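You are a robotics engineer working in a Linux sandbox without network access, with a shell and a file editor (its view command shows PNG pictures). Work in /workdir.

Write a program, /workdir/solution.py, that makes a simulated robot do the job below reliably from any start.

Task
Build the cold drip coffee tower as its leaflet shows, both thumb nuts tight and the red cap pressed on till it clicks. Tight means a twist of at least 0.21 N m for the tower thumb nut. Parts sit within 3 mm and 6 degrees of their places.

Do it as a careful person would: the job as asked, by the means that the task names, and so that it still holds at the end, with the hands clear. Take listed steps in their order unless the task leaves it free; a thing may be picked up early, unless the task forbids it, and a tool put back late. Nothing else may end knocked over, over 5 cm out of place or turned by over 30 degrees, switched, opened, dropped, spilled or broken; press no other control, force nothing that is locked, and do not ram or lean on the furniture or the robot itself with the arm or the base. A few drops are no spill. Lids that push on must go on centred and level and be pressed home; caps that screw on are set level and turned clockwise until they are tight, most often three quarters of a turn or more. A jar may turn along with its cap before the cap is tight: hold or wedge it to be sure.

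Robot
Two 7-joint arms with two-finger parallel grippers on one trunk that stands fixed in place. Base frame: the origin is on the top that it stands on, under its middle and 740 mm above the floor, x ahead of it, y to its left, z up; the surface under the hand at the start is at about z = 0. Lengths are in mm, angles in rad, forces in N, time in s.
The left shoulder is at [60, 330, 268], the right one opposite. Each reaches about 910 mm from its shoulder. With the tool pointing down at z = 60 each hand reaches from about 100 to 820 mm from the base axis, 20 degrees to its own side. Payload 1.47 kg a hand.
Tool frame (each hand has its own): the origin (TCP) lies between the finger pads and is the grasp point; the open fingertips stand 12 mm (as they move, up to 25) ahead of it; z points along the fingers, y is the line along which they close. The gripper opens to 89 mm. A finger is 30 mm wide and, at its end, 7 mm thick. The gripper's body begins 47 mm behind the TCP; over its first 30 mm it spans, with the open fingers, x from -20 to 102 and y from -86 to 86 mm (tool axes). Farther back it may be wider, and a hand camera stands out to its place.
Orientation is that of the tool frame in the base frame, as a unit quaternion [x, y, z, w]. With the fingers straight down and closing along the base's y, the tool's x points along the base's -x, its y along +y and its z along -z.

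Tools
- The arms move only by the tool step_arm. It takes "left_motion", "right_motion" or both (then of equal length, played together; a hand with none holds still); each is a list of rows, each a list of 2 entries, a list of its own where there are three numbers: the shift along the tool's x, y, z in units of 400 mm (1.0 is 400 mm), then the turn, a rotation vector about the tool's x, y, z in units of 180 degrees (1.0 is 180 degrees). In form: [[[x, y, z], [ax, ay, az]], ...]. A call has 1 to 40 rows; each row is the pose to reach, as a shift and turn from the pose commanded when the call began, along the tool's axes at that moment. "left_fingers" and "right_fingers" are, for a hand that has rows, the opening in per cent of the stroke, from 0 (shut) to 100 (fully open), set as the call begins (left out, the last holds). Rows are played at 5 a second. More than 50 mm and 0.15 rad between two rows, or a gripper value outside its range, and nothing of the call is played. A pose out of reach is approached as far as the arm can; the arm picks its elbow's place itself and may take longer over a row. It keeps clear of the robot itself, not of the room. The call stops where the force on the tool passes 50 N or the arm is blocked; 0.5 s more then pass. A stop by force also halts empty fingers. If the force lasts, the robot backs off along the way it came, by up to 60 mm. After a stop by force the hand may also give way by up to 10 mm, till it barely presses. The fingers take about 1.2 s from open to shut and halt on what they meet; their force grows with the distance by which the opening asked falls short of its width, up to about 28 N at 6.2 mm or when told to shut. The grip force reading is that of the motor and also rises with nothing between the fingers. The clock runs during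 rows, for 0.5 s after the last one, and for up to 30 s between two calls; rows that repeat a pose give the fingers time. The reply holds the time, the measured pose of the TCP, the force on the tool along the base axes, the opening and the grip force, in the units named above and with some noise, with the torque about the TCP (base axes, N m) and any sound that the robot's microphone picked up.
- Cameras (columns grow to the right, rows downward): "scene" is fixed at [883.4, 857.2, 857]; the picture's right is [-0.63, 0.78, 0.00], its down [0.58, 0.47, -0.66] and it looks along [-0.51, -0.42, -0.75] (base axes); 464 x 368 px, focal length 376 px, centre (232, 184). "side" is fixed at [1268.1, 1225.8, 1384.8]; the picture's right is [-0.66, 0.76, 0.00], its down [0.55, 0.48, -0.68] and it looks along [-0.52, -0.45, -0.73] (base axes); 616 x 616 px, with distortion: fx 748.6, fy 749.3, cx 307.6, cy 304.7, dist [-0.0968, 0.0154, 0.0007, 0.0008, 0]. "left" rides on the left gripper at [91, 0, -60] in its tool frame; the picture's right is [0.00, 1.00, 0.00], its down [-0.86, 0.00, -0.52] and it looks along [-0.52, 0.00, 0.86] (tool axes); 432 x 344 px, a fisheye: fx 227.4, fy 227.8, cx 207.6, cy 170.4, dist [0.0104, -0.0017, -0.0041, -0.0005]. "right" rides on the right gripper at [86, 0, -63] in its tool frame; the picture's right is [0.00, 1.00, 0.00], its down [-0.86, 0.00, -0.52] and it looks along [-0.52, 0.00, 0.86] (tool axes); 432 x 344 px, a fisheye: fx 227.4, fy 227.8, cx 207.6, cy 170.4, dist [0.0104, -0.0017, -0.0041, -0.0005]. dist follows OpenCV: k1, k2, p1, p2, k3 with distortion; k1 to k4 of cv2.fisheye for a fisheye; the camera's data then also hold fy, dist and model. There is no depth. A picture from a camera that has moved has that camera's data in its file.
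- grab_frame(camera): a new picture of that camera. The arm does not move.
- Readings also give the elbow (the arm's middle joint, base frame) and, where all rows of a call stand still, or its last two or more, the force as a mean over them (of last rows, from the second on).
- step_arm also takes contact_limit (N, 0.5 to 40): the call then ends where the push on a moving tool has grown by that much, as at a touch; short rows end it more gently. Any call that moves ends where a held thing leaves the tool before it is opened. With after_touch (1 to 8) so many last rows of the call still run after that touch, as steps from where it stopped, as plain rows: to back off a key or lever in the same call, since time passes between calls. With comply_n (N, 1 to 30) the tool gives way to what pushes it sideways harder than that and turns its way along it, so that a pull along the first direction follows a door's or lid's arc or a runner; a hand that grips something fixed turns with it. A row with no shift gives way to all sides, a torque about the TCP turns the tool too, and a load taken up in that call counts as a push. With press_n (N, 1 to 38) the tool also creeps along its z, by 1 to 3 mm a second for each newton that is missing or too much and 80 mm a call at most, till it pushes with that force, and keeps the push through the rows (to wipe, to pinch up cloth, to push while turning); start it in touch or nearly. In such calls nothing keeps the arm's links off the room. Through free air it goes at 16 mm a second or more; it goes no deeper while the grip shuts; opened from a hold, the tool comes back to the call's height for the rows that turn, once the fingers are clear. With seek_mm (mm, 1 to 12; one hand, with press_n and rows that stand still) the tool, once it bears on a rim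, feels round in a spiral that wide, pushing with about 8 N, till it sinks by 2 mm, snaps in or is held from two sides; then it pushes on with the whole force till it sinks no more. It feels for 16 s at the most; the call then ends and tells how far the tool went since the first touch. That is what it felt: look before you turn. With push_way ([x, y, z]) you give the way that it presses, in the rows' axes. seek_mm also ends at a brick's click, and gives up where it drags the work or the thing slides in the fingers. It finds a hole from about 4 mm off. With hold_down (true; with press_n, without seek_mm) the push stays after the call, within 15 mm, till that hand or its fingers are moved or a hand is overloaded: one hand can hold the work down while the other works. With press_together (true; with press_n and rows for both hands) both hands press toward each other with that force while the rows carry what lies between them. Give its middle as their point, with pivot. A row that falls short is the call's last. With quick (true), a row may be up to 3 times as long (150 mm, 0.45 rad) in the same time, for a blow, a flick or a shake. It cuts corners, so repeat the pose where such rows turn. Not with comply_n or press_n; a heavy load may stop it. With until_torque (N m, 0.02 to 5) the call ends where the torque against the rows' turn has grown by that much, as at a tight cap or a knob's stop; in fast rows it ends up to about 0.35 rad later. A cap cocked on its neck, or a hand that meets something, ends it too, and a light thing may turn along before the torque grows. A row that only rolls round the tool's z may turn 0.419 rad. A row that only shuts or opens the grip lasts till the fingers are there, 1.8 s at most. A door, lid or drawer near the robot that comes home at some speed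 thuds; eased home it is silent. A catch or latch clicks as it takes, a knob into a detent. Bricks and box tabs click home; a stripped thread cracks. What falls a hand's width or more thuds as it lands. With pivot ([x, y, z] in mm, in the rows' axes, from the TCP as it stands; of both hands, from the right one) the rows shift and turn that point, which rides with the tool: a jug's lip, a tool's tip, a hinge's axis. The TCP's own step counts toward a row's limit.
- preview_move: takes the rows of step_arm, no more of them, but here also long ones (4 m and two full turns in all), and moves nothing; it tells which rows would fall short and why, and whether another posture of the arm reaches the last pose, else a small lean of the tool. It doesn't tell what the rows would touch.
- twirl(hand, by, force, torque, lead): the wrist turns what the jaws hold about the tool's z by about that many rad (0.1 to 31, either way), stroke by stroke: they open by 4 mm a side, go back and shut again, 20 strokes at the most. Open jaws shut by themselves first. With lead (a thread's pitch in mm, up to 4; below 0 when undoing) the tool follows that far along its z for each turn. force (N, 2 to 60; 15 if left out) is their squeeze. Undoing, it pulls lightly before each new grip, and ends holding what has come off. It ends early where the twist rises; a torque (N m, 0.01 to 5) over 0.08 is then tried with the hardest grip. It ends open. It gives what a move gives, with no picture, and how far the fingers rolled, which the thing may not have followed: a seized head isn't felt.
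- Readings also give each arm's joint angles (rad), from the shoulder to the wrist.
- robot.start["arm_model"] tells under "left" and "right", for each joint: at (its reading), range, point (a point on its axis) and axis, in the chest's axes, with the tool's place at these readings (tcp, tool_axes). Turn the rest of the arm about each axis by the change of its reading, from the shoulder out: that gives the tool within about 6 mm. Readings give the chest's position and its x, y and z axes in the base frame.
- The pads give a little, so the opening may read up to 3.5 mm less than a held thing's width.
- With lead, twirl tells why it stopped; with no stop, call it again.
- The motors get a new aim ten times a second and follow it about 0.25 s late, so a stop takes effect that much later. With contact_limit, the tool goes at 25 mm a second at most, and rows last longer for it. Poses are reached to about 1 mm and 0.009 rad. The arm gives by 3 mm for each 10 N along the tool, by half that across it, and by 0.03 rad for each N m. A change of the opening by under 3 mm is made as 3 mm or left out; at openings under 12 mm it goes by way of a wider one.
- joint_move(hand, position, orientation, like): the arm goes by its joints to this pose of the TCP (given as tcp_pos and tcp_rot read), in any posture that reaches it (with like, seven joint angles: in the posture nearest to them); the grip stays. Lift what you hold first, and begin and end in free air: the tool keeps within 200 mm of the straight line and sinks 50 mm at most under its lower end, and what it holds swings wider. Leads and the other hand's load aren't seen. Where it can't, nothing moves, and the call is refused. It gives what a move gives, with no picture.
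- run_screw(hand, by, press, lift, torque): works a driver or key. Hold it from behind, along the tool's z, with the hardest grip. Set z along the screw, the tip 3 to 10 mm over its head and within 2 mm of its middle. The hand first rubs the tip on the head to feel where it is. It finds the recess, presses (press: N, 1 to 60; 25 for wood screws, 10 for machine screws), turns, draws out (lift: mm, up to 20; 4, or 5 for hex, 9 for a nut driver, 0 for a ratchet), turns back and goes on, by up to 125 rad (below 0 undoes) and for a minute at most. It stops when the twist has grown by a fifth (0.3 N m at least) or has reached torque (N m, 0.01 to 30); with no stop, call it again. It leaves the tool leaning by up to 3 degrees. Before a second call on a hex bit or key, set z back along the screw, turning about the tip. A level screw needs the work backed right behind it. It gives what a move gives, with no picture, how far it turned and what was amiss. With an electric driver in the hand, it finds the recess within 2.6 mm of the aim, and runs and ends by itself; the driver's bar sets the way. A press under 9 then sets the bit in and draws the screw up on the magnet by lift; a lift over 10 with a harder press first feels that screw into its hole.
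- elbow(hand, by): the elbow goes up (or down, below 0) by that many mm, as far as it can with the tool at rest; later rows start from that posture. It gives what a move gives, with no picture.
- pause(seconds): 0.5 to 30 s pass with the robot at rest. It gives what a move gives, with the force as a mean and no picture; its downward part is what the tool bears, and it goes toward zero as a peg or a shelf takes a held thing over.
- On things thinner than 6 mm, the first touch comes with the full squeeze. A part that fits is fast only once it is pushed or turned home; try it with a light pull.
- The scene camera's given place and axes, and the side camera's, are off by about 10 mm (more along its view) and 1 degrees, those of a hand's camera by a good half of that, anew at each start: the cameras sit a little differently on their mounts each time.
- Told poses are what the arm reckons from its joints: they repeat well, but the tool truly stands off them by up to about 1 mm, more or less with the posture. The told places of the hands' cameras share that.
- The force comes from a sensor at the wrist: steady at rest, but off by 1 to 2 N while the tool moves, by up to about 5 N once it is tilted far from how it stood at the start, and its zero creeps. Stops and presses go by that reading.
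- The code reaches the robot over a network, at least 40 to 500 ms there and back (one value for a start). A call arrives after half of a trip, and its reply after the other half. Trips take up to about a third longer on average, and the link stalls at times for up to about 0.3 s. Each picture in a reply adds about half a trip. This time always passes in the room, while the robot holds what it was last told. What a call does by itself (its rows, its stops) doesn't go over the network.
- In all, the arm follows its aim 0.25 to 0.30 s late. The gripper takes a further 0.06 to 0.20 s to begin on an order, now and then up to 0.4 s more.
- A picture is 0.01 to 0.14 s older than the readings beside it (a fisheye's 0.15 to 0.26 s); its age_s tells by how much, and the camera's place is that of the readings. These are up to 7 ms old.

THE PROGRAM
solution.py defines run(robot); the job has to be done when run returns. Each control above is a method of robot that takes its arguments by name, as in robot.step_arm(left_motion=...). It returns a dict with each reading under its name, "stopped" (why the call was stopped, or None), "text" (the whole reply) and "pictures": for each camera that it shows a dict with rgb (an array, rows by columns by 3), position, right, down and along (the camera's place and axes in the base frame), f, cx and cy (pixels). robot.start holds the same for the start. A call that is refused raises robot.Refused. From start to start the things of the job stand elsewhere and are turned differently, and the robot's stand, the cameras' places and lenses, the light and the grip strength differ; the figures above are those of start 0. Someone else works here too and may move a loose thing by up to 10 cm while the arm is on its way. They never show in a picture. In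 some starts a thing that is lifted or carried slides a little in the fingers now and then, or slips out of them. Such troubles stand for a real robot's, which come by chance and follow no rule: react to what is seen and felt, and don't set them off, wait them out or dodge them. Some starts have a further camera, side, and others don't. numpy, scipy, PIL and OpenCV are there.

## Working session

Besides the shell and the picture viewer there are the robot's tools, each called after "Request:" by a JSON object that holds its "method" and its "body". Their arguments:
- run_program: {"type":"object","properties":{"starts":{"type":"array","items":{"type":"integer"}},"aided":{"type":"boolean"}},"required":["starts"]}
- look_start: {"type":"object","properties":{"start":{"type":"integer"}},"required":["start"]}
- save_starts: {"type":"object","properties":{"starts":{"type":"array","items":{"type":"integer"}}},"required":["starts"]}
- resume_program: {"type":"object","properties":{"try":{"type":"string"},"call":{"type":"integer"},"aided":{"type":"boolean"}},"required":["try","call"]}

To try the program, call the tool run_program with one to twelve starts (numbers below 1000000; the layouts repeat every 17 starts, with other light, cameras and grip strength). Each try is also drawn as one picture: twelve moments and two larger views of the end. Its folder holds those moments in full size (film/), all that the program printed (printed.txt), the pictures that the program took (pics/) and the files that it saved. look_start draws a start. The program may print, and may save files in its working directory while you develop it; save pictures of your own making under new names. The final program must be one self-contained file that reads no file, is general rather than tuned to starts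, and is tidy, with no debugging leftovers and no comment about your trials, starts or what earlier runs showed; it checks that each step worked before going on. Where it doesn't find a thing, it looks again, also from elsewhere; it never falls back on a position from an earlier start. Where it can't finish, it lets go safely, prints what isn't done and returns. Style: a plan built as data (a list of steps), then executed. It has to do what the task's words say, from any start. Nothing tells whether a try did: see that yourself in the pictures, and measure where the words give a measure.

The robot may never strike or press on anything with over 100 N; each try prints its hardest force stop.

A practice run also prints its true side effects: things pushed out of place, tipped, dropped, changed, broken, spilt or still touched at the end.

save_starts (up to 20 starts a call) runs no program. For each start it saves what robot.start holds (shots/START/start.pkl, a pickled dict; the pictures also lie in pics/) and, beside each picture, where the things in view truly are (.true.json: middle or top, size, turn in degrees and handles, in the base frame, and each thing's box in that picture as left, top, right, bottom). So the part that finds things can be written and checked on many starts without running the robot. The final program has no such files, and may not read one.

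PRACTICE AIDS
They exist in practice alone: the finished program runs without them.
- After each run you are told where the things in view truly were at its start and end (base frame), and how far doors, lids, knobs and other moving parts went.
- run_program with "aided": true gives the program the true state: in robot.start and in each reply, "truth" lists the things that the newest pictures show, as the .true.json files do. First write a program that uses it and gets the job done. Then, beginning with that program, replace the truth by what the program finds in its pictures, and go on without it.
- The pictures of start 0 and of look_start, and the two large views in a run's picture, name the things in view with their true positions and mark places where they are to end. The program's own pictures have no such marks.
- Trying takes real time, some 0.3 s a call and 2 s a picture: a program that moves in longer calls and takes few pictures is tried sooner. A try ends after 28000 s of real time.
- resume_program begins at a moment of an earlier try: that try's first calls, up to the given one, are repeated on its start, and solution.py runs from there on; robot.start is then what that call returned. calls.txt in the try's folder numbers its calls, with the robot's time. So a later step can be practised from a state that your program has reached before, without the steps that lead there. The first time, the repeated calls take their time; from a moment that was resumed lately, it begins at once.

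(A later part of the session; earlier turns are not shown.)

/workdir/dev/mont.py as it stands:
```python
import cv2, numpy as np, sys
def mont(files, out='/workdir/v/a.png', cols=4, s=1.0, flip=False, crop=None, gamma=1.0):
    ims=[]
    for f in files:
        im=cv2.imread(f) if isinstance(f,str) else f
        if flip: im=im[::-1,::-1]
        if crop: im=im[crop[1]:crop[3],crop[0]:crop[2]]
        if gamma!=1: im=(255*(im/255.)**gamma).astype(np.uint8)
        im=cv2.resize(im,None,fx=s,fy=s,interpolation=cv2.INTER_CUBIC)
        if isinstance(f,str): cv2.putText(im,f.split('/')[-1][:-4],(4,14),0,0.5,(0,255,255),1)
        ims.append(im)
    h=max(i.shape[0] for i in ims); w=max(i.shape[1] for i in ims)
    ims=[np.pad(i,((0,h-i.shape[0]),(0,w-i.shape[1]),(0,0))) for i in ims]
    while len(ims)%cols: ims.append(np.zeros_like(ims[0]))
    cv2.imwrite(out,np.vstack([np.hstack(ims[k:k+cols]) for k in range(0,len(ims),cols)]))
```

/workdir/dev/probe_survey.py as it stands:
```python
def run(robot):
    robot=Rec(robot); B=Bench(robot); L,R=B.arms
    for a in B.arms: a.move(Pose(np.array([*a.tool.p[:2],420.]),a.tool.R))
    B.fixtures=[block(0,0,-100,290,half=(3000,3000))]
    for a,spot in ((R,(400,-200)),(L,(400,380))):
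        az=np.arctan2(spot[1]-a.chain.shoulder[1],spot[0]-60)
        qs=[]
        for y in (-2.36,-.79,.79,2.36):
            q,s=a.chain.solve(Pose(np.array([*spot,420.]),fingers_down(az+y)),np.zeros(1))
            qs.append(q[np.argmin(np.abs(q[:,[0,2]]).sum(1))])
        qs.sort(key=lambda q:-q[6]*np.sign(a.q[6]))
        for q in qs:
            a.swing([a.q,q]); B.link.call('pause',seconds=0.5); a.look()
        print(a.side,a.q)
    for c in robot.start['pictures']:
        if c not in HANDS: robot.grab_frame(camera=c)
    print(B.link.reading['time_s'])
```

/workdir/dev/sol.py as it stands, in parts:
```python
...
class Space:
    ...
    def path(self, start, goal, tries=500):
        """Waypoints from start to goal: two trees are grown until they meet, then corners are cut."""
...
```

Request:
{"method": "run_program", "body": {"starts": [102,103,104,105,106,107,108,109,110], "aided": true}}

```text
start 102: the program ran to its end; ended at 37 s after 30 calls; force stops 0; side effects: none; picture: runs/017_start102/film.png
truly, at the start (base frame, mm): drip tower base middle [332.0, 394.0, 106.0], turned 113.0 degrees; amber carafe middle [526.0, 121.0, 33.0], turned -77.0 degrees; tower shelf middle [122.0, 128.0, 6.0], turned -68.0 degrees; white filter cup middle [356.0, 179.0, 27.0], turned -52.0 degrees; stemmed sieve middle [410.0, 70.0, 32.0], turned 134.0 degrees; black drip spreader middle [474.0, -14.0, 8.0], turned 166.0 degrees; brass post sleeve middle [485.0, 339.0, 33.0], turned -158.0 degrees; brass post sleeve middle [469.0, 421.0, 33.0], turned 81.0 degrees; tower shelf middle [307.0, 728.0, 6.0], turned -123.0 degrees; clear water jar middle [475.0, 244.0, 34.0], turned 179.0 degrees; drip valve middle [487.0, 467.0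, 44.0], turned 81.0 degrees; wooden jar lid middle [425.0, 577.0, 8.0], turned -65.0 degrees; tower thumb nut middle [207.0, 318.0, 8.0], turned 106.0 degrees; tower thumb nut middle [554.0, 407.0, 8.0], turned 29.0 degrees; red valve cap middle [453.0, 715.0, 8.0], turned 127.0 degrees
truly, at the end (base frame, mm): drip tower base middle [332.0, 394.0, 106.0], turned 113.0 degrees; amber carafe middle [526.0, 121.0, 33.0], turned -77.0 degrees; tower shelf middle [122.0, 128.0, 6.0], turned -68.0 degrees; white filter cup middle [356.0, 179.0, 27.0], turned -52.0 degrees; stemmed sieve middle [410.0, 70.0, 32.0], turned 134.0 degrees; black drip spreader middle [474.0, -14.0, 8.0], turned 166.0 degrees; brass post sleeve middle [485.0, 339.0, 33.0], turned -158.0 degrees; brass post sleeve middle [469.0, 421.0, 33.0], turned 81.0 degrees; tower shelf middle [307.0, 728.0, 6.0], turned -123.0 degrees; clear water jar middle [475.0, 244.0, 34.0], turned 179.0 degrees; drip valve middle [487.0, 467.0, 44.0], turned 81.0 degrees; wooden jar lid middle [425.0, 577.0, 8.0], turned -65.0 degrees; tower thumb nut middle [207.0, 318.0, 8.0], turned 106.0 degrees; tower thumb nut middle [554.0, 407.0, 8.0], turned 29.0 degrees; red valve cap middle [453.0, 715.0, 8.0], turned 127.0 degrees
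right [ 0.311 -0.339  0.042  1.827  0.014  1.651  2.344]
left [-1.520e-01 -4.030e-01  2.000e-03  1.883e+00  3.000e-03  1.662e+00
 -2.360e+00]
36.2

start 103: the program ran to its end; ended at 34 s after 29 calls; force stops 0; side effects: none; picture: runs/017_start103/film.png
truly, at the start (base frame, mm): drip tower base middle [350.0, 310.0, 106.0], turned -87.0 degrees; amber carafe middle [235.0, 379.0, 33.0], turned 177.0 degrees; tower shelf middle [289.0, 96.0, 6.0], turned 78.0 degrees; white filter cup middle [464.0, -3.0, 27.0], turned -77.0 degrees; stemmed sieve middle [375.0, -57.0, 32.0], turned 177.0 degrees; black drip spreader middle [505.0, 241.0, 8.0], turned -123.0 degrees; brass post sleeve middle [492.0, 568.0, 33.0], turned 162.0 degrees; brass post sleeve middle [385.0, 84.0, 33.0], turned 103.0 degrees; tower shelf middle [240.0, 563.0, 6.0], turned -75.0 degrees; clear water jar middle [427.0, 491.0, 34.0], turned -112.0 degrees; drip valve middle [463.0, 405.0, 44.0], turned -148.0 degrees; wooden jar lid middle [425.0, 724.0, 8.0], turned -95.0 degrees; tower thumb nut middle [163.0, 276.0, 8.0], turned -110.0 degrees; tower thumb nut middle [530.0, 425.0, 8.0], turned -178.0 degrees; red valve cap middle [395.0, 624.0, 8.0], turned 122.0 degrees
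truly, at the end (base frame, mm): drip tower base middle [350.0, 310.0, 106.0], turned -87.0 degrees; amber carafe middle [235.0, 379.0, 33.0], turned 177.0 degrees; tower shelf middle [289.0, 96.0, 6.0], turned 78.0 degrees; white filter cup middle [464.0, -3.0, 27.0], turned -77.0 degrees; stemmed sieve middle [375.0, -57.0, 32.0], turned 177.0 degrees; black drip spreader middle [505.0, 241.0, 8.0], turned -123.0 degrees; brass post sleeve middle [492.0, 568.0, 33.0], turned 162.0 degrees; brass post sleeve middle [385.0, 84.0, 33.0], turned 103.0 degrees; tower shelf middle [240.0, 563.0, 6.0], turned -75.0 degrees; clear water jar middle [427.0, 491.0, 34.0], turned -112.0 degrees; drip valve middle [463.0, 405.0, 44.0], turned -148.0 degrees; wooden jar lid middle [425.0, 724.0, 8.0], turned -95.0 degrees; tower thumb nut middle [163.0, 276.0, 8.0], turned -110.0 degrees; tower thumb nut middle [530.0, 425.0, 8.0], turned -178.0 degrees; red valve cap middle [395.0, 624.0, 8.0], turned 122.0 degrees
right [ 0.291 -0.335  0.056  1.826  0.017  1.653  2.34 ]
left [-1.290e-01 -4.010e-01 -1.600e-02  1.880e+00 -2.000e-03  1.663e+00
 -2.351e+00]
33.8

start 104: the program ran to its end; ended at 34 s after 29 calls; force stops 0; side effects: none; picture: runs/017_start104/film.png
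truly, at the start (base frame, mm): drip tower base middle [303.0, 314.0, 106.0], turned 91.0 degrees; amber carafe middle [469.0, 355.0, 33.0], turned 87.0 degrees; tower shelf middle [509.0, 41.0, 6.0], turned 87.0 degrees; white filter cup middle [471.0, 232.0, 27.0], turned -121.0 degrees; stemmed sieve middle [169.0, 302.0, 32.0], turned 168.0 degrees; black drip spreader middle [386.0, -53.0, 8.0], turned -170.0 degrees; brass post sleeve middle [202.0, 219.0, 33.0], turned 166.0 degrees; brass post sleeve middle [206.0, 405.0, 33.0], turned -25.0 degrees; tower shelf middle [285.0, 566.0, 6.0], turned 175.0 degrees; clear water jar middle [435.0, 517.0, 34.0], turned 140.0 degrees; drip valve middle [537.0, 316.0, 44.0], turned 130.0 degrees; wooden jar lid middle [504.0, 778.0, 8.0], turned -63.0 degrees; tower thumb nut middle [413.0, 64.0, 8.0], turned -153.0 degrees; tower thumb nut middle [297.0, 706.0, 8.0], turned -56.0 degrees; red valve cap middle [373.0, 704.0, 8.0], turned -156.0 degrees; cold drip tower leaflet middle [36.0, 652.0, 133.0], turned 100.0 degrees
truly, at the end (base frame, mm): drip tower base middle [303.0, 314.0, 106.0], turned 91.0 degrees; amber carafe middle [469.0, 355.0, 33.0], turned 87.0 degrees; tower shelf middle [509.0, 41.0, 6.0], turned 87.0 degrees; white filter cup middle [471.0, 232.0, 27.0], turned -121.0 degrees; stemmed sieve middle [169.0, 302.0, 32.0], turned 168.0 degrees; black drip spreader middle [386.0, -53.0, 8.0], turned -170.0 degrees; brass post sleeve middle [202.0, 219.0, 33.0], turned 166.0 degrees; brass post sleeve middle [206.0, 405.0, 33.0], turned -25.0 degrees; tower shelf middle [285.0, 566.0, 6.0], turned 175.0 degrees; clear water jar middle [435.0, 517.0, 34.0], turned 140.0 degrees; drip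 valve middle [537.0, 316.0, 44.0], turned 130.0 degrees; wooden jar lid middle [504.0, 778.0, 8.0], turned -63.0 degrees; tower thumb nut middle [413.0, 64.0, 8.0], turned -153.0 degrees; tower thumb nut middle [297.0, 706.0, 8.0], turned -56.0 degrees; red valve cap middle [373.0, 704.0, 8.0], turned -156.0 degrees
right [ 0.291 -0.339  0.056  1.827  0.019  1.651  2.339]
left [-1.450e-01 -4.010e-01 -2.000e-03  1.881e+00  0.000e+00  1.662e+00
 -2.361e+00]
33.9

start 105: the program ran to its end; ended at 40 s after 32 calls; force stops 0; side effects: none; picture: runs/017_start105/film.png
truly, at the start (base frame, mm): drip tower base middle [272.0, 326.0, 106.0], turned -74.0 degrees; amber carafe middle [255.0, 32.0, 33.0], turned -116.0 degrees; tower shelf middle [128.0, 131.0, 6.0], turned -178.0 degrees; white filter cup middle [101.0, -48.0, 27.0], turned -142.0 degrees; stemmed sieve middle [190.0, -66.0, 32.0], turned -8.0 degrees; black drip spreader middle [407.0, -37.0, 8.0], turned 167.0 degrees; brass post sleeve middle [338.0, -109.0, 33.0], turned 160.0 degrees; brass post sleeve middle [403.0, 138.0, 33.0], turned 127.0 degrees; tower shelf middle [512.0, 213.0, 6.0], turned 60.0 degrees; clear water jar middle [705.0, 365.0, 34.0], turned -87.0 degrees; drip valve middle [771.0, 407.0, 44.0], turned 118.0 degrees; wooden jar lid middle [669.0, 574.0, 8.0], turned -128.0 degrees; tower thumb nut middle [432.0, 50.0, 8.0], turned -110.0 degrees; tower thumb nut middle [472.0, 424.0, 8.0], turned 31.0 degrees; red valve cap middle [583.0, 137.0, 8.0], turned -73.0 degrees; cold drip tower leaflet middle [421.0, 658.0, 133.0], turned 44.0 degrees
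truly, at the end (base frame, mm): drip tower base middle [272.0, 326.0, 106.0], turned -74.0 degrees; amber carafe middle [255.0, 32.0, 33.0], turned -116.0 degrees; tower shelf middle [128.0, 131.0, 6.0], turned -178.0 degrees; white filter cup middle [101.0, -48.0, 27.0], turned -142.0 degrees; stemmed sieve middle [190.0, -66.0, 32.0], turned -8.0 degrees; black drip spreader middle [407.0, -37.0, 8.0], turned 167.0 degrees; brass post sleeve middle [338.0, -109.0, 33.0], turned 160.0 degrees; brass post sleeve middle [403.0, 138.0, 33.0], turned 127.0 degrees; tower shelf middle [512.0, 213.0, 6.0], turned 60.0 degrees; clear water jar middle [705.0, 365.0, 34.0], turned -87.0 degrees; drip valve middle [771.0, 407.0, 44.0], turned 118.0 degrees; wooden jar lid middle [669.0, 574.0, 8.0], turned -128.0 degrees; tower thumb nut middle [432.0, 50.0, 8.0], turned -110.0 degrees; tower thumb nut middle [472.0, 424.0, 8.0], turned 31.0 degrees; red valve cap middle [583.0, 137.0, 8.0], turned -73.0 degrees; cold drip tower leaflet middle [421.0, 658.0, 133.0], turned 44.0 degrees
right [ 0.291 -0.339  0.056  1.829  0.019  1.648  2.335]
left [-1.480e-01 -4.030e-01  2.000e-03  1.881e+00  2.000e-03  1.662e+00
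 -2.361e+00]
39.0

start 106: the program ran to its end; ended at 39 s after 32 calls; force stops 0; side effects: none; picture: runs/017_start106/film.png
truly, at the start (base frame, mm): drip tower base middle [263.0, 292.0, 106.0], turned -156.0 degrees; amber carafe middle [213.0, 444.0, 33.0], turned -164.0 degrees; tower shelf middle [123.0, 122.0, 6.0], turned -173.0 degrees; white filter cup middle [284.0, 37.0, 27.0], turned -81.0 degrees; stemmed sieve middle [450.0, 364.0, 32.0], turned -34.0 degrees; black drip spreader middle [411.0, 60.0, 8.0], turned -88.0 degrees; brass post sleeve middle [494.0, 526.0, 33.0], turned 75.0 degrees; brass post sleeve middle [481.0, 634.0, 33.0], turned -55.0 degrees; tower shelf middle [328.0, 595.0, 6.0], turned -5.0 degrees; clear water jar middle [486.0, 211.0, 34.0], turned -164.0 degrees; drip valve middle [261.0, 714.0, 44.0], turned 40.0 degrees; wooden jar lid middle [521.0, 753.0, 8.0], turned -156.0 degrees; tower thumb nut middle [332.0, 152.0, 8.0], turned 179.0 degrees; tower thumb nut middle [517.0, 466.0, 8.0], turned 147.0 degrees; red valve cap middle [265.0, 520.0, 8.0], turned 141.0 degrees; cold drip tower leaflet middle [58.0, 730.0, 133.0], turned 95.0 degrees
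truly, at the end (base frame, mm): drip tower base middle [263.0, 292.0, 106.0], turned -156.0 degrees; amber carafe middle [213.0, 444.0, 33.0], turned -164.0 degrees; tower shelf middle [123.0, 122.0, 6.0], turned -173.0 degrees; white filter cup middle [284.0, 37.0, 27.0], turned -81.0 degrees; stemmed sieve middle [450.0, 364.0, 32.0], turned -34.0 degrees; black drip spreader middle [411.0, 60.0, 8.0], turned -88.0 degrees; brass post sleeve middle [494.0, 526.0, 33.0], turned 75.0 degrees; brass post sleeve middle [481.0, 634.0, 33.0], turned -55.0 degrees; tower shelf middle [328.0, 595.0, 6.0], turned -5.0 degrees; clear water jar middle [486.0, 211.0, 34.0], turned -164.0 degrees; drip valve middle [261.0, 714.0, 44.0], turned 40.0 degrees; wooden jar lid middle [521.0, 753.0, 8.0], turned -156.0 degrees; tower thumb nut middle [332.0, 152.0, 8.0], turned 179.0 degrees; tower thumb nut middle [517.0, 466.0, 8.0], turned 147.0 degrees; red valve cap middle [265.0, 520.0, 8.0], turned 141.0 degrees
right [ 0.316 -0.339  0.037  1.829  0.014  1.649  2.346]
left [-1.500e-01 -4.010e-01  2.000e-03  1.881e+00  2.000e-03  1.663e+00
 -2.365e+00]
38.5

start 107: the program ran to its end; ended at 33 s after 30 calls; force stops 0; side effects: none; picture: runs/017_start107/film.png
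truly, at the start (base frame, mm): drip tower base middle [313.0, 115.0, 106.0], turned -175.0 degrees; amber carafe middle [364.0, 0.0, 33.0], turned 177.0 degrees; tower shelf middle [216.0, -191.0, 6.0], turned -93.0 degrees; white filter cup middle [138.0, -47.0, 27.0], turned 96.0 degrees; stemmed sieve middle [330.0, -94.0, 32.0], turned 165.0 degrees; black drip spreader middle [333.0, -226.0, 8.0], turned 170.0 degrees; brass post sleeve middle [303.0, 316.0, 33.0], turned 77.0 degrees; brass post sleeve middle [304.0, -9.0, 33.0], turned 171.0 degrees; tower shelf middle [246.0, 461.0, 6.0], turned -103.0 degrees; clear water jar middle [147.0, 48.0, 34.0], turned 56.0 degrees; drip valve middle [191.0, 588.0, 44.0], turned -4.0 degrees; wooden jar lid middle [150.0, 234.0, 8.0], turned -110.0 degrees; tower thumb nut middle [312.0, -295.0, 8.0], turned -1.0 degrees; tower thumb nut middle [54.0, 181.0, 8.0], turned 123.0 degrees; red valve cap middle [375.0, 438.0, 8.0], turned 144.0 degrees
truly, at the end (base frame, mm): drip tower base middle [313.0, 115.0, 106.0], turned -175.0 degrees; amber carafe middle [364.0, 0.0, 33.0], turned 177.0 degrees; tower shelf middle [216.0, -191.0, 6.0], turned -93.0 degrees; white filter cup middle [138.0, -47.0, 27.0], turned 96.0 degrees; stemmed sieve middle [330.0, -94.0, 32.0], turned 165.0 degrees; black drip spreader middle [333.0, -226.0, 8.0], turned 170.0 degrees; brass post sleeve middle [303.0, 316.0, 33.0], turned 77.0 degrees; brass post sleeve middle [304.0, -9.0, 33.0], turned 171.0 degrees; tower shelf middle [246.0, 461.0, 6.0], turned -103.0 degrees; clear water jar middle [147.0, 48.0, 34.0], turned 56.0 degrees; drip valve middle [191.0, 588.0, 44.0], turned -4.0 degrees; wooden jar lid middle [150.0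, 234.0, 8.0], turned -110.0 degrees; tower thumb nut middle [312.0, -295.0, 8.0], turned -1.0 degrees; tower thumb nut middle [54.0, 181.0, 8.0], turned 123.0 degrees; red valve cap middle [375.0, 438.0, 8.0], turned 144.0 degrees
right [ 0.332 -0.339  0.024  1.829  0.01   1.649  2.346]
left [-0.199 -0.401  0.04   1.88   0.014  1.662  2.342]
33.0

start 108: the program ran to its end; ended at 35 s after 30 calls; force stops 0; side effects: none; picture: runs/017_start108/film.png
truly, at the start (base frame, mm): drip tower base middle [267.0, 394.0, 106.0], turned -9.0 degrees; amber carafe middle [379.0, 143.0, 33.0], turned 176.0 degrees; tower shelf middle [88.0, 187.0, 6.0], turned 146.0 degrees; white filter cup middle [521.0, 60.0, 27.0], turned 17.0 degrees; stemmed sieve middle [417.0, 272.0, 32.0], turned 159.0 degrees; black drip spreader middle [279.0, 180.0, 8.0], turned -4.0 degrees; brass post sleeve middle [341.0, 258.0, 33.0], turned 20.0 degrees; brass post sleeve middle [454.0, 568.0, 33.0], turned -66.0 degrees; tower shelf middle [312.0, 564.0, 6.0], turned -154.0 degrees; clear water jar middle [287.0, 707.0, 34.0], turned -104.0 degrees; drip valve middle [396.0, 752.0, 44.0], turned -170.0 degrees; wooden jar lid middle [473.0, 697.0, 8.0], turned -81.0 degrees; tower thumb nut middle [387.0, 69.0, 8.0], turned 102.0 degrees; tower thumb nut middle [439.0, 393.0, 8.0], turned -140.0 degrees; red valve cap middle [522.0, 419.0, 8.0], turned -32.0 degrees; cold drip tower leaflet middle [-43.0, 617.0, 133.0], turned 102.0 degrees
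truly, at the end (base frame, mm): drip tower base middle [267.0, 394.0, 106.0], turned -9.0 degrees; amber carafe middle [379.0, 143.0, 33.0], turned 176.0 degrees; tower shelf middle [88.0, 187.0, 6.0], turned 146.0 degrees; white filter cup middle [521.0, 60.0, 27.0], turned 17.0 degrees; stemmed sieve middle [417.0, 272.0, 32.0], turned 159.0 degrees; black drip spreader middle [279.0, 180.0, 8.0], turned -4.0 degrees; brass post sleeve middle [341.0, 258.0, 33.0], turned 20.0 degrees; brass post sleeve middle [454.0, 568.0, 33.0], turned -66.0 degrees; tower shelf middle [312.0, 564.0, 6.0], turned -154.0 degrees; clear water jar middle [287.0, 707.0, 34.0], turned -104.0 degrees; drip valve middle [396.0, 752.0, 44.0], turned -170.0 degrees; wooden jar lid middle [473.0, 697.0, 8.0], turned -81.0 degrees; tower thumb nut middle [387.0, 69.0, 8.0], turned 102.0 degrees; tower thumb nut middle [439.0, 393.0, 8.0], turned -140.0 degrees; red valve cap middle [522.0, 419.0, 8.0], turned -32.0 degrees
right [ 0.288 -0.337  0.058  1.827  0.019  1.651  2.337]
left [-1.480e-01 -4.030e-01  2.000e-03  1.881e+00  2.000e-03  1.662e+00
 -2.360e+00]
35.0

start 109: the program ran to its end; ended at 44 s after 30 calls; force stops 0; side effects: none; picture: runs/017_start109/film.png
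truly, at the start (base frame, mm): drip tower base middle [531.0, 228.0, 106.0], turned 123.0 degrees; amber carafe middle [174.0, 261.0, 33.0], turned -62.0 degrees; tower shelf middle [-17.0, 169.0, 6.0], turned 36.0 degrees; white filter cup middle [272.0, -91.0, 27.0], turned 53.0 degrees; stemmed sieve middle [299.0, 17.0, 32.0], turned 105.0 degrees; black drip spreader middle [133.0, 158.0, 8.0], turned -49.0 degrees; brass post sleeve middle [199.0, 27.0, 33.0], turned 10.0 degrees; brass post sleeve middle [635.0, 315.0, 33.0], turned -99.0 degrees; tower shelf middle [557.0, 484.0, 6.0], turned -137.0 degrees; clear water jar middle [357.0, 350.0, 34.0], turned 0.0 degrees; drip valve middle [444.0, 383.0, 44.0], turned -104.0 degrees; wooden jar lid middle [461.0, 108.0, 8.0], turned -41.0 degrees; tower thumb nut middle [311.0, 127.0, 8.0], turned 46.0 degrees; tower thumb nut middle [221.0, 82.0, 8.0], turned -8.0 degrees; red valve cap middle [693.0, 390.0, 8.0], turned -23.0 degrees; cold drip tower leaflet middle [326.0, 602.0, 133.0], turned 53.0 degrees
truly, at the end (base frame, mm): drip tower base middle [531.0, 228.0, 106.0], turned 123.0 degrees; amber carafe middle [174.0, 261.0, 33.0], turned -62.0 degrees; tower shelf middle [-17.0, 169.0, 6.0], turned 36.0 degrees; white filter cup middle [272.0, -91.0, 27.0], turned 53.0 degrees; stemmed sieve middle [299.0, 17.0, 32.0], turned 105.0 degrees; black drip spreader middle [133.0, 158.0, 8.0], turned -49.0 degrees; brass post sleeve middle [199.0, 27.0, 33.0], turned 10.0 degrees; brass post sleeve middle [635.0, 315.0, 33.0], turned -99.0 degrees; tower shelf middle [557.0, 484.0, 6.0], turned -137.0 degrees; clear water jar middle [357.0, 350.0, 34.0], turned 0.0 degrees; drip valve middle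 [444.0, 383.0, 44.0], turned -104.0 degrees; wooden jar lid middle [461.0, 108.0, 8.0], turned -41.0 degrees; tower thumb nut middle [311.0, 127.0, 8.0], turned 46.0 degrees; tower thumb nut middle [221.0, 82.0, 8.0], turned -8.0 degrees; red valve cap middle [693.0, 390.0, 8.0], turned -23.0 degrees; cold drip tower leaflet middle [326.0, 602.0, 133.0], turned 53.0 degrees
right [ 0.288 -0.337  0.058  1.826  0.019  1.651  2.339]
left [-0.129 -0.401 -0.012  1.88  -0.003  1.663 -2.356]
42.4

start 110: the program ran to its end; ended at 36 s after 29 calls; force stops 0; side effects: none; picture: runs/017_start110/film.png
truly, at the start (base frame, mm): drip tower base middle [285.0, 299.0, 106.0], turned 43.0 degrees; amber carafe middle [149.0, 140.0, 33.0], turned -170.0 degrees; tower shelf middle [398.0, -65.0, 6.0], turned 18.0 degrees; white filter cup middle [397.0, 106.0, 27.0], turned -143.0 degrees; stemmed sieve middle [468.0, 313.0, 32.0], turned 139.0 degrees; black drip spreader middle [545.0, 120.0, 8.0], turned -37.0 degrees; brass post sleeve middle [262.0, 93.0, 33.0], turned 178.0 degrees; brass post sleeve middle [467.0, 461.0, 33.0], turned 32.0 degrees; tower shelf middle [339.0, 512.0, 6.0], turned -33.0 degrees; clear water jar middle [527.0, 598.0, 34.0], turned 63.0 degrees; drip valve middle [405.0, 786.0, 44.0], turned 29.0 degrees; wooden jar lid middle [542.0, 447.0, 8.0], turned -125.0 degrees; tower thumb nut middle [213.0, 479.0, 8.0], turned -22.0 degrees; tower thumb nut middle [332.0, 714.0, 8.0], turned -101.0 degrees; red valve cap middle [466.0, 397.0, 8.0], turned 78.0 degrees; cold drip tower leaflet middle [43.0, 670.0, 133.0], turned 96.0 degrees
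truly, at the end (base frame, mm): drip tower base middle [285.0, 299.0, 106.0], turned 43.0 degrees; amber carafe middle [149.0, 140.0, 33.0], turned -170.0 degrees; tower shelf middle [398.0, -65.0, 6.0], turned 18.0 degrees; white filter cup middle [397.0, 106.0, 27.0], turned -143.0 degrees; stemmed sieve middle [468.0, 313.0, 32.0], turned 139.0 degrees; black drip spreader middle [545.0, 120.0, 8.0], turned -37.0 degrees; brass post sleeve middle [262.0, 93.0, 33.0], turned 178.0 degrees; brass post sleeve middle [467.0, 461.0, 33.0], turned 32.0 degrees; tower shelf middle [339.0, 512.0, 6.0], turned -33.0 degrees; clear water jar middle [527.0, 598.0, 34.0], turned 63.0 degrees; drip valve middle [405.0, 786.0, 44.0], turned 29.0 degrees; wooden jar lid middle [542.0, 447.0, 8.0], turned -125.0 degrees; tower thumb nut middle [213.0, 479.0, 8.0], turned -22.0 degrees; tower thumb nut middle [332.0, 714.0, 8.0], turned -101.0 degrees; red valve cap middle [466.0, 397.0, 8.0], turned 78.0 degrees
right [ 0.319 -0.339  0.033  1.829  0.012  1.649  2.346]
left [-0.159 -0.401  0.009  1.881  0.007  1.663 -2.363]
34.9
```

Request:
{"method": "run_program", "body": {"starts": [111,112,113,114,115,116,117,118], "aided": true}}

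```text
start 111: the program ran to its end; ended at 36 s after 30 calls; force stops 0; side effects: none; picture: runs/018_start111/film.png
truly, at the start (base frame, mm): drip tower base middle [274.0, 402.0, 106.0], turned -171.0 degrees; amber carafe middle [510.0, 292.0, 33.0], turned -43.0 degrees; tower shelf middle [222.0, 43.0, 6.0], turned -77.0 degrees; white filter cup middle [505.0, -33.0, 27.0], turned 33.0 degrees; stemmed sieve middle [337.0, 133.0, 32.0], turned 110.0 degrees; black drip spreader middle [392.0, -32.0, 8.0], turned -70.0 degrees; brass post sleeve middle [191.0, 211.0, 33.0], turned -148.0 degrees; brass post sleeve middle [520.0, 522.0, 33.0], turned 127.0 degrees; tower shelf middle [244.0, 705.0, 6.0], turned -134.0 degrees; clear water jar middle [405.0, 701.0, 34.0], turned -61.0 degrees; drip valve middle [468.0, 549.0, 44.0], turned 1.0 degrees; wooden jar lid middle [496.0, 430.0, 8.0], turned 145.0 degrees; tower thumb nut middle [297.0, 263.0, 8.0], turned 85.0 degrees; tower thumb nut middle [315.0, 543.0, 8.0], turned 152.0 degrees; red valve cap middle [488.0, 687.0, 8.0], turned -100.0 degrees; cold drip tower leaflet middle [13.0, 637.0, 133.0], turned 82.0 degrees
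truly, at the end (base frame, mm): drip tower base middle [274.0, 402.0, 106.0], turned -171.0 degrees; amber carafe middle [510.0, 292.0, 33.0], turned -43.0 degrees; tower shelf middle [222.0, 43.0, 6.0], turned -77.0 degrees; white filter cup middle [505.0, -33.0, 27.0], turned 33.0 degrees; stemmed sieve middle [337.0, 133.0, 32.0], turned 110.0 degrees; black drip spreader middle [392.0, -32.0, 8.0], turned -70.0 degrees; brass post sleeve middle [191.0, 211.0, 33.0], turned -148.0 degrees; brass post sleeve middle [520.0, 522.0, 33.0], turned 127.0 degrees; tower shelf middle [244.0, 705.0, 6.0], turned -134.0 degrees; clear water jar middle [405.0, 701.0, 34.0], turned -61.0 degrees; drip valve middle [468.0, 549.0, 44.0], turned 1.0 degrees; wooden jar lid middle [496.0, 430.0, 8.0], turned 145.0 degrees; tower thumb nut middle [297.0, 263.0, 8.0], turned 85.0 degrees; tower thumb nut middle [315.0, 543.0, 8.0], turned 152.0 degrees; red valve cap middle [488.0, 687.0, 8.0], turned -100.0 degrees
right [ 0.323 -0.339  0.033  1.829  0.01   1.649  2.346]
left [-1.470e-01 -4.030e-01  0.000e+00  1.881e+00  2.000e-03  1.662e+00
 -2.361e+00]
35.4

start 112: the program ran to its end; ended at 36 s after 30 calls; force stops 0; side effects: none; picture: runs/018_start112/film.png
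truly, at the start (base frame, mm): drip tower base middle [195.0, 2.0, 106.0], turned 174.0 degrees; amber carafe middle [319.0, -176.0, 33.0], turned -22.0 degrees; tower shelf middle [-49.0, -188.0, 6.0], turned 44.0 degrees; white filter cup middle [357.0, -84.0, 27.0], turned 5.0 degrees; stemmed sieve middle [241.0, -383.0, 32.0], turned 81.0 degrees; black drip spreader middle [394.0, -309.0, 8.0], turned 79.0 degrees; brass post sleeve middle [371.0, 96.0, 33.0], turned -48.0 degrees; brass post sleeve middle [322.0, 339.0, 33.0], turned 74.0 degrees; tower shelf middle [168.0, 255.0, 6.0], turned 90.0 degrees; clear water jar middle [296.0, 180.0, 34.0], turned -146.0 degrees; drip valve middle [348.0, -2.0, 44.0], turned -144.0 degrees; wooden jar lid middle [213.0, 438.0, 8.0], turned -172.0 degrees; tower thumb nut middle [179.0, -101.0, 8.0], turned 164.0 degrees; tower thumb nut middle [422.0, 210.0, 8.0], turned 112.0 degrees; red valve cap middle [356.0, 423.0, 8.0], turned 171.0 degrees
truly, at the end (base frame, mm): drip tower base middle [195.0, 2.0, 106.0], turned 174.0 degrees; amber carafe middle [319.0, -176.0, 33.0], turned -22.0 degrees; tower shelf middle [-49.0, -188.0, 6.0], turned 44.0 degrees; white filter cup middle [357.0, -84.0, 27.0], turned 5.0 degrees; stemmed sieve middle [241.0, -383.0, 32.0], turned 81.0 degrees; black drip spreader middle [394.0, -309.0, 8.0], turned 79.0 degrees; brass post sleeve middle [371.0, 96.0, 33.0], turned -48.0 degrees; brass post sleeve middle [322.0, 339.0, 33.0], turned 74.0 degrees; tower shelf middle [168.0, 255.0, 6.0], turned 90.0 degrees; clear water jar middle [296.0, 180.0, 34.0], turned -146.0 degrees; drip valve middle [348.0, -2.0, 44.0], turned -144.0 degrees; wooden jar lid middle [213.0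, 438.0, 8.0], turned -172.0 degrees; tower thumb nut middle [179.0, -101.0, 8.0], turned 164.0 degrees; tower thumb nut middle [422.0, 210.0, 8.0], turned 112.0 degrees; red valve cap middle [356.0, 423.0, 8.0], turned 171.0 degrees
right [ 0.328 -0.337  0.03   1.827  0.009  1.649  2.349]
left [-0.178 -0.401  0.023  1.881  0.007  1.663  2.347]
34.8

start 113: the program ran to its end; ended at 36 s after 30 calls; force stops 0; side effects: none; picture: runs/018_start113/film.png
truly, at the start (base frame, mm): drip tower base middle [281.0, 324.0, 106.0], turned -133.0 degrees; amber carafe middle [388.0, 48.0, 33.0], turned 10.0 degrees; tower shelf middle [140.0, 140.0, 6.0], turned -121.0 degrees; white filter cup middle [234.0, 45.0, 27.0], turned -166.0 degrees; stemmed sieve middle [319.0, -58.0, 32.0], turned -29.0 degrees; black drip spreader middle [170.0, -127.0, 8.0], turned 60.0 degrees; brass post sleeve middle [418.0, 221.0, 33.0], turned 47.0 degrees; brass post sleeve middle [598.0, 167.0, 33.0], turned -44.0 degrees; tower shelf middle [556.0, 310.0, 6.0], turned -131.0 degrees; clear water jar middle [693.0, 409.0, 34.0], turned 86.0 degrees; drip valve middle [717.0, 327.0, 44.0], turned -105.0 degrees; wooden jar lid middle [579.0, 490.0, 8.0], turned 107.0 degrees; tower thumb nut middle [402.0, 275.0, 8.0], turned -114.0 degrees; tower thumb nut middle [517.0, 69.0, 8.0], turned 77.0 degrees; red valve cap middle [686.0, 279.0, 8.0], turned -99.0 degrees; cold drip tower leaflet middle [449.0, 656.0, 133.0], turned 42.0 degrees
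truly, at the end (base frame, mm): drip tower base middle [281.0, 324.0, 106.0], turned -133.0 degrees; amber carafe middle [388.0, 48.0, 33.0], turned 10.0 degrees; tower shelf middle [140.0, 140.0, 6.0], turned -121.0 degrees; white filter cup middle [234.0, 45.0, 27.0], turned -166.0 degrees; stemmed sieve middle [319.0, -58.0, 32.0], turned -29.0 degrees; black drip spreader middle [170.0, -127.0, 8.0], turned 60.0 degrees; brass post sleeve middle [418.0, 221.0, 33.0], turned 47.0 degrees; brass post sleeve middle [598.0, 167.0, 33.0], turned -44.0 degrees; tower shelf middle [556.0, 310.0, 6.0], turned -131.0 degrees; clear water jar middle [693.0, 409.0, 34.0], turned 86.0 degrees; drip valve middle [717.0, 327.0, 44.0], turned -105.0 degrees; wooden jar lid middle [579.0, 490.0, 8.0], turned 107.0 degrees; tower thumb nut middle [402.0, 275.0, 8.0], turned -114.0 degrees; tower thumb nut middle [517.0, 69.0, 8.0], turned 77.0 degrees; red valve cap middle [686.0, 279.0, 8.0], turned -99.0 degrees; cold drip tower leaflet middle [449.0, 656.0, 133.0], turned 42.0 degrees
right [ 0.325 -0.337  0.031  1.827  0.01   1.651  2.347]
left [-0.154 -0.403  0.005  1.883  0.003  1.66  -2.36 ]
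35.7

start 114: the program ran to its end; ended at 48 s after 30 calls; force stops 0; side effects: none; picture: runs/018_start114/film.png
truly, at the start (base frame, mm): drip tower base middle [240.0, 285.0, 106.0], turned 84.0 degrees; amber carafe middle [230.0, -101.0, 33.0], turned 85.0 degrees; tower shelf middle [68.0, 153.0, 6.0], turned 88.0 degrees; white filter cup middle [172.0, -8.0, 27.0], turned -19.0 degrees; stemmed sieve middle [398.0, 4.0, 32.0], turned 164.0 degrees; black drip spreader middle [271.0, -187.0, 8.0], turned 96.0 degrees; brass post sleeve middle [214.0, 58.0, 33.0], turned 67.0 degrees; brass post sleeve middle [90.0, 462.0, 33.0], turned -138.0 degrees; tower shelf middle [181.0, 625.0, 6.0], turned -110.0 degrees; clear water jar middle [363.0, 282.0, 34.0], turned -82.0 degrees; drip valve middle [440.0, 389.0, 44.0], turned 152.0 degrees; wooden jar lid middle [215.0, 460.0, 8.0], turned -94.0 degrees; tower thumb nut middle [210.0, 118.0, 8.0], turned 165.0 degrees; tower thumb nut middle [397.0, 596.0, 8.0], turned 118.0 degrees; red valve cap middle [391.0, 454.0, 8.0], turned -97.0 degrees; cold drip tower leaflet middle [-146.0, 489.0, 133.0], turned 79.0 degrees
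truly, at the end (base frame, mm): drip tower base middle [240.0, 285.0, 106.0], turned 84.0 degrees; amber carafe middle [230.0, -101.0, 33.0], turned 85.0 degrees; tower shelf middle [68.0, 153.0, 6.0], turned 88.0 degrees; white filter cup middle [172.0, -8.0, 27.0], turned -19.0 degrees; stemmed sieve middle [398.0, 4.0, 32.0], turned 164.0 degrees; black drip spreader middle [271.0, -187.0, 8.0], turned 96.0 degrees; brass post sleeve middle [214.0, 58.0, 33.0], turned 67.0 degrees; brass post sleeve middle [90.0, 462.0, 33.0], turned -138.0 degrees; tower shelf middle [181.0, 625.0, 6.0], turned -110.0 degrees; clear water jar middle [363.0, 282.0, 34.0], turned -82.0 degrees; drip valve middle [440.0, 389.0, 44.0], turned 152.0 degrees; wooden jar lid middle [215.0, 460.0, 8.0], turned -94.0 degrees; tower thumb nut middle [210.0, 118.0, 8.0], turned 165.0 degrees; tower thumb nut middle [397.0, 596.0, 8.0], turned 118.0 degrees; red valve cap middle [391.0, 454.0, 8.0], turned -97.0 degrees
right [ 0.321 -0.335  0.033  1.826  0.012  1.651  2.346]
left [-1.520e-01 -4.010e-01  3.000e-03  1.881e+00  2.000e-03  1.663e+00
 -2.363e+00]
46.0

start 115: the program ran to its end; ended at 44 s after 30 calls; force stops 0; side effects: none; picture: runs/018_start115/film.png
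truly, at the start (base frame, mm): drip tower base middle [406.0, 297.0, 106.0], turned -90.0 degrees; amber carafe middle [394.0, -118.0, 33.0], turned 157.0 degrees; tower shelf middle [195.0, 49.0, 6.0], turned -116.0 degrees; white filter cup middle [477.0, 130.0, 27.0], turned 8.0 degrees; stemmed sieve middle [340.0, -36.0, 32.0], turned 46.0 degrees; black drip spreader middle [466.0, -5.0, 8.0], turned -61.0 degrees; brass post sleeve middle [288.0, 254.0, 33.0], turned 56.0 degrees; brass post sleeve middle [404.0, 558.0, 33.0], turned 24.0 degrees; tower shelf middle [286.0, 672.0, 6.0], turned -112.0 degrees; clear water jar middle [222.0, 339.0, 34.0], turned -114.0 degrees; drip valve middle [506.0, 464.0, 44.0], turned -89.0 degrees; wooden jar lid middle [290.0, 495.0, 8.0], turned -56.0 degrees; tower thumb nut middle [506.0, 283.0, 8.0], turned -123.0 degrees; tower thumb nut middle [466.0, 613.0, 8.0], turned 132.0 degrees; red valve cap middle [441.0, 691.0, 8.0], turned -74.0 degrees; cold drip tower leaflet middle [43.0, 659.0, 133.0], turned 91.0 degrees
truly, at the end (base frame, mm): drip tower base middle [406.0, 297.0, 106.0], turned -90.0 degrees; amber carafe middle [394.0, -118.0, 33.0], turned 157.0 degrees; tower shelf middle [195.0, 49.0, 6.0], turned -116.0 degrees; white filter cup middle [477.0, 130.0, 27.0], turned 8.0 degrees; stemmed sieve middle [340.0, -36.0, 32.0], turned 46.0 degrees; black drip spreader middle [466.0, -5.0, 8.0], turned -61.0 degrees; brass post sleeve middle [288.0, 254.0, 33.0], turned 56.0 degrees; brass post sleeve middle [404.0, 558.0, 33.0], turned 24.0 degrees; tower shelf middle [286.0, 672.0, 6.0], turned -112.0 degrees; clear water jar middle [222.0, 339.0, 34.0], turned -114.0 degrees; drip valve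 middle [506.0, 464.0, 44.0], turned -89.0 degrees; wooden jar lid middle [290.0, 495.0, 8.0], turned -56.0 degrees; tower thumb nut middle [506.0, 283.0, 8.0], turned -123.0 degrees; tower thumb nut middle [466.0, 613.0, 8.0], turned 132.0 degrees; red valve cap middle [441.0, 691.0, 8.0], turned -74.0 degrees
right [ 0.305 -0.337  0.044  1.827  0.016  1.651  2.342]
left [-0.124 -0.401 -0.017  1.881 -0.005  1.662 -2.353]
42.5

start 116: the program ran to its end; ended at 38 s after 30 calls; force stops 0; side effects: none; picture: runs/018_start116/film.png
truly, at the start (base frame, mm): drip tower base middle [286.0, 296.0, 106.0], turned 17.0 degrees; amber carafe middle [479.0, 339.0, 33.0], turned -106.0 degrees; tower shelf middle [257.0, 147.0, 6.0], turned -6.0 degrees; white filter cup middle [410.0, 98.0, 27.0], turned 175.0 degrees; stemmed sieve middle [321.0, -17.0, 32.0], turned -93.0 degrees; black drip spreader middle [350.0, -139.0, 8.0], turned 124.0 degrees; brass post sleeve middle [472.0, 595.0, 33.0], turned 78.0 degrees; brass post sleeve middle [358.0, 711.0, 33.0], turned -62.0 degrees; tower shelf middle [211.0, 601.0, 6.0], turned 88.0 degrees; clear water jar middle [514.0, 213.0, 34.0], turned -66.0 degrees; drip valve middle [281.0, 464.0, 44.0], turned 55.0 degrees; wooden jar lid middle [393.0, 631.0, 8.0], turned 138.0 degrees; tower thumb nut middle [205.0, 9.0, 8.0], turned 17.0 degrees; tower thumb nut middle [521.0, 518.0, 8.0], turned -125.0 degrees; red valve cap middle [440.0, 442.0, 8.0], turned -27.0 degrees
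truly, at the end (base frame, mm): drip tower base middle [286.0, 296.0, 106.0], turned 17.0 degrees; amber carafe middle [479.0, 339.0, 33.0], turned -106.0 degrees; tower shelf middle [257.0, 147.0, 6.0], turned -6.0 degrees; white filter cup middle [410.0, 98.0, 27.0], turned 175.0 degrees; stemmed sieve middle [321.0, -17.0, 32.0], turned -93.0 degrees; black drip spreader middle [350.0, -139.0, 8.0], turned 124.0 degrees; brass post sleeve middle [472.0, 595.0, 33.0], turned 78.0 degrees; brass post sleeve middle [358.0, 711.0, 33.0], turned -62.0 degrees; tower shelf middle [211.0, 601.0, 6.0], turned 88.0 degrees; clear water jar middle [514.0, 213.0, 34.0], turned -66.0 degrees; drip valve middle [281.0, 464.0, 44.0], turned 55.0 degrees; wooden jar lid middle [393.0, 631.0, 8.0], turned 138.0 degrees; tower thumb nut middle [205.0, 9.0, 8.0], turned 17.0 degrees; tower thumb nut middle [521.0, 518.0, 8.0], turned -125.0 degrees; red valve cap middle [440.0, 442.0, 8.0], turned -27.0 degrees
right [ 0.307 -0.339  0.044  1.831  0.017  1.649  2.346]
left [-0.127 -0.401 -0.016  1.881 -0.003  1.663 -2.354]
37.1

start 117: the program ran to its end; ended at 40 s after 30 calls; force stops 0; side effects: none; picture: runs/018_start117/film.png
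truly, at the start (base frame, mm): drip tower base middle [291.0, 283.0, 106.0], turned -12.0 degrees; amber carafe middle [539.0, 377.0, 33.0], turned 75.0 degrees; tower shelf middle [147.0, 19.0, 6.0], turned 96.0 degrees; white filter cup middle [493.0, 6.0, 27.0], turned 150.0 degrees; stemmed sieve middle [466.0, 292.0, 32.0], turned 15.0 degrees; black drip spreader middle [371.0, 147.0, 8.0], turned -18.0 degrees; brass post sleeve middle [366.0, 499.0, 33.0], turned -132.0 degrees; brass post sleeve middle [480.0, 456.0, 33.0], turned 110.0 degrees; tower shelf middle [227.0, 493.0, 6.0], turned -100.0 degrees; clear water jar middle [464.0, 522.0, 34.0], turned 172.0 degrees; drip valve middle [399.0, 708.0, 44.0], turned 127.0 degrees; wooden jar lid middle [493.0, 649.0, 8.0], turned 44.0 degrees; tower thumb nut middle [330.0, 54.0, 8.0], turned 23.0 degrees; tower thumb nut middle [334.0, 589.0, 8.0], turned 139.0 degrees; red valve cap middle [317.0, 393.0, 8.0], turned 115.0 degrees
truly, at the end (base frame, mm): drip tower base middle [291.0, 283.0, 106.0], turned -12.0 degrees; amber carafe middle [539.0, 377.0, 33.0], turned 75.0 degrees; tower shelf middle [147.0, 19.0, 6.0], turned 96.0 degrees; white filter cup middle [493.0, 6.0, 27.0], turned 150.0 degrees; stemmed sieve middle [466.0, 292.0, 32.0], turned 15.0 degrees; black drip spreader middle [371.0, 147.0, 8.0], turned -18.0 degrees; brass post sleeve middle [366.0, 499.0, 33.0], turned -132.0 degrees; brass post sleeve middle [480.0, 456.0, 33.0], turned 110.0 degrees; tower shelf middle [227.0, 493.0, 6.0], turned -100.0 degrees; clear water jar middle [464.0, 522.0, 34.0], turned 172.0 degrees; drip valve middle [399.0, 708.0, 44.0], turned 127.0 degrees; wooden jar lid middle [493.0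, 649.0, 8.0], turned 44.0 degrees; tower thumb nut middle [330.0, 54.0, 8.0], turned 23.0 degrees; tower thumb nut middle [334.0, 589.0, 8.0], turned 139.0 degrees; red valve cap middle [317.0, 393.0, 8.0], turned 115.0 degrees
right [ 0.309 -0.337  0.044  1.826  0.014  1.653  2.346]
left [-0.122 -0.401 -0.017  1.881 -0.007  1.662 -2.351]
38.5

start 118: the program ran to its end; ended at 43 s after 29 calls; force stops 0; side effects: none; picture: runs/018_start118/film.png
truly, at the start (base frame, mm): drip tower base middle [244.0, 301.0, 106.0], turned -80.0 degrees; amber carafe middle [494.0, 345.0, 33.0], turned -90.0 degrees; tower shelf middle [218.0, 19.0, 6.0], turned -110.0 degrees; white filter cup middle [426.0, 207.0, 27.0], turned 38.0 degrees; stemmed sieve middle [455.0, 100.0, 32.0], turned -122.0 degrees; black drip spreader middle [347.0, 99.0, 8.0], turned 26.0 degrees; brass post sleeve middle [540.0, 68.0, 33.0], turned 136.0 degrees; brass post sleeve middle [505.0, 545.0, 33.0], turned 56.0 degrees; tower shelf middle [346.0, 713.0, 6.0], turned 130.0 degrees; clear water jar middle [414.0, 545.0, 34.0], turned 94.0 degrees; drip valve middle [322.0, 515.0, 44.0], turned 117.0 degrees; wooden jar lid middle [415.0, 309.0, 8.0], turned -168.0 degrees; tower thumb nut middle [513.0, 265.0, 8.0], turned 77.0 degrees; tower thumb nut middle [387.0, 426.0, 8.0], turned -83.0 degrees; red valve cap middle [522.0, 432.0, 8.0], turned 19.0 degrees
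truly, at the end (base frame, mm): drip tower base middle [244.0, 301.0, 106.0], turned -80.0 degrees; amber carafe middle [494.0, 345.0, 33.0], turned -90.0 degrees; tower shelf middle [218.0, 19.0, 6.0], turned -110.0 degrees; white filter cup middle [426.0, 207.0, 27.0], turned 38.0 degrees; stemmed sieve middle [455.0, 100.0, 32.0], turned -122.0 degrees; black drip spreader middle [347.0, 99.0, 8.0], turned 26.0 degrees; brass post sleeve middle [540.0, 68.0, 33.0], turned 136.0 degrees; brass post sleeve middle [505.0, 545.0, 33.0], turned 56.0 degrees; tower shelf middle [346.0, 713.0, 6.0], turned 130.0 degrees; clear water jar middle [414.0, 545.0, 34.0], turned 94.0 degrees; drip valve middle [322.0, 515.0, 44.0], turned 117.0 degrees; wooden jar lid middle [415.0, 309.0, 8.0], turned -168.0 degrees; tower thumb nut middle [513.0, 265.0, 8.0], turned 77.0 degrees; tower thumb nut middle [387.0, 426.0, 8.0], turned -83.0 degrees; red valve cap middle [522.0, 432.0, 8.0], turned 19.0 degrees
right [ 0.304 -0.335  0.047  1.826  0.012  1.653  2.344]
left [-0.141 -0.401 -0.003  1.881  0.     1.662 -2.36 ]
41.1
```

```bash
cd /workdir/dev; ls /workdir/runs/017_start105/pics; python - <<'E'
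import sys,glob; sys.path.insert(0,'/workdir/dev')
from mont import mont
f=sorted(glob.glob('/workdir/runs/017_start105/pics/*.png')); f=[x for x in f if '000_' not in x and ('left' in x or 'right' in x)]
mont(f,cols=4,s=1.1)
E
```

```text
000_left.json
000_left.png
000_right.json
000_right.png
000_scene.json
000_scene.png
000_side.json
000_side.png
009_right.json
009_right.png
013_right.json
013_right.png
017_right.json
017_right.png
020_right.json
020_right.png
025_left.json
025_left.png
029_left.json
029_left.png
033_left.json
033_left.png
036_left.json
036_left.png
037_scene.json
037_scene.png
038_side.json
038_side.png
```

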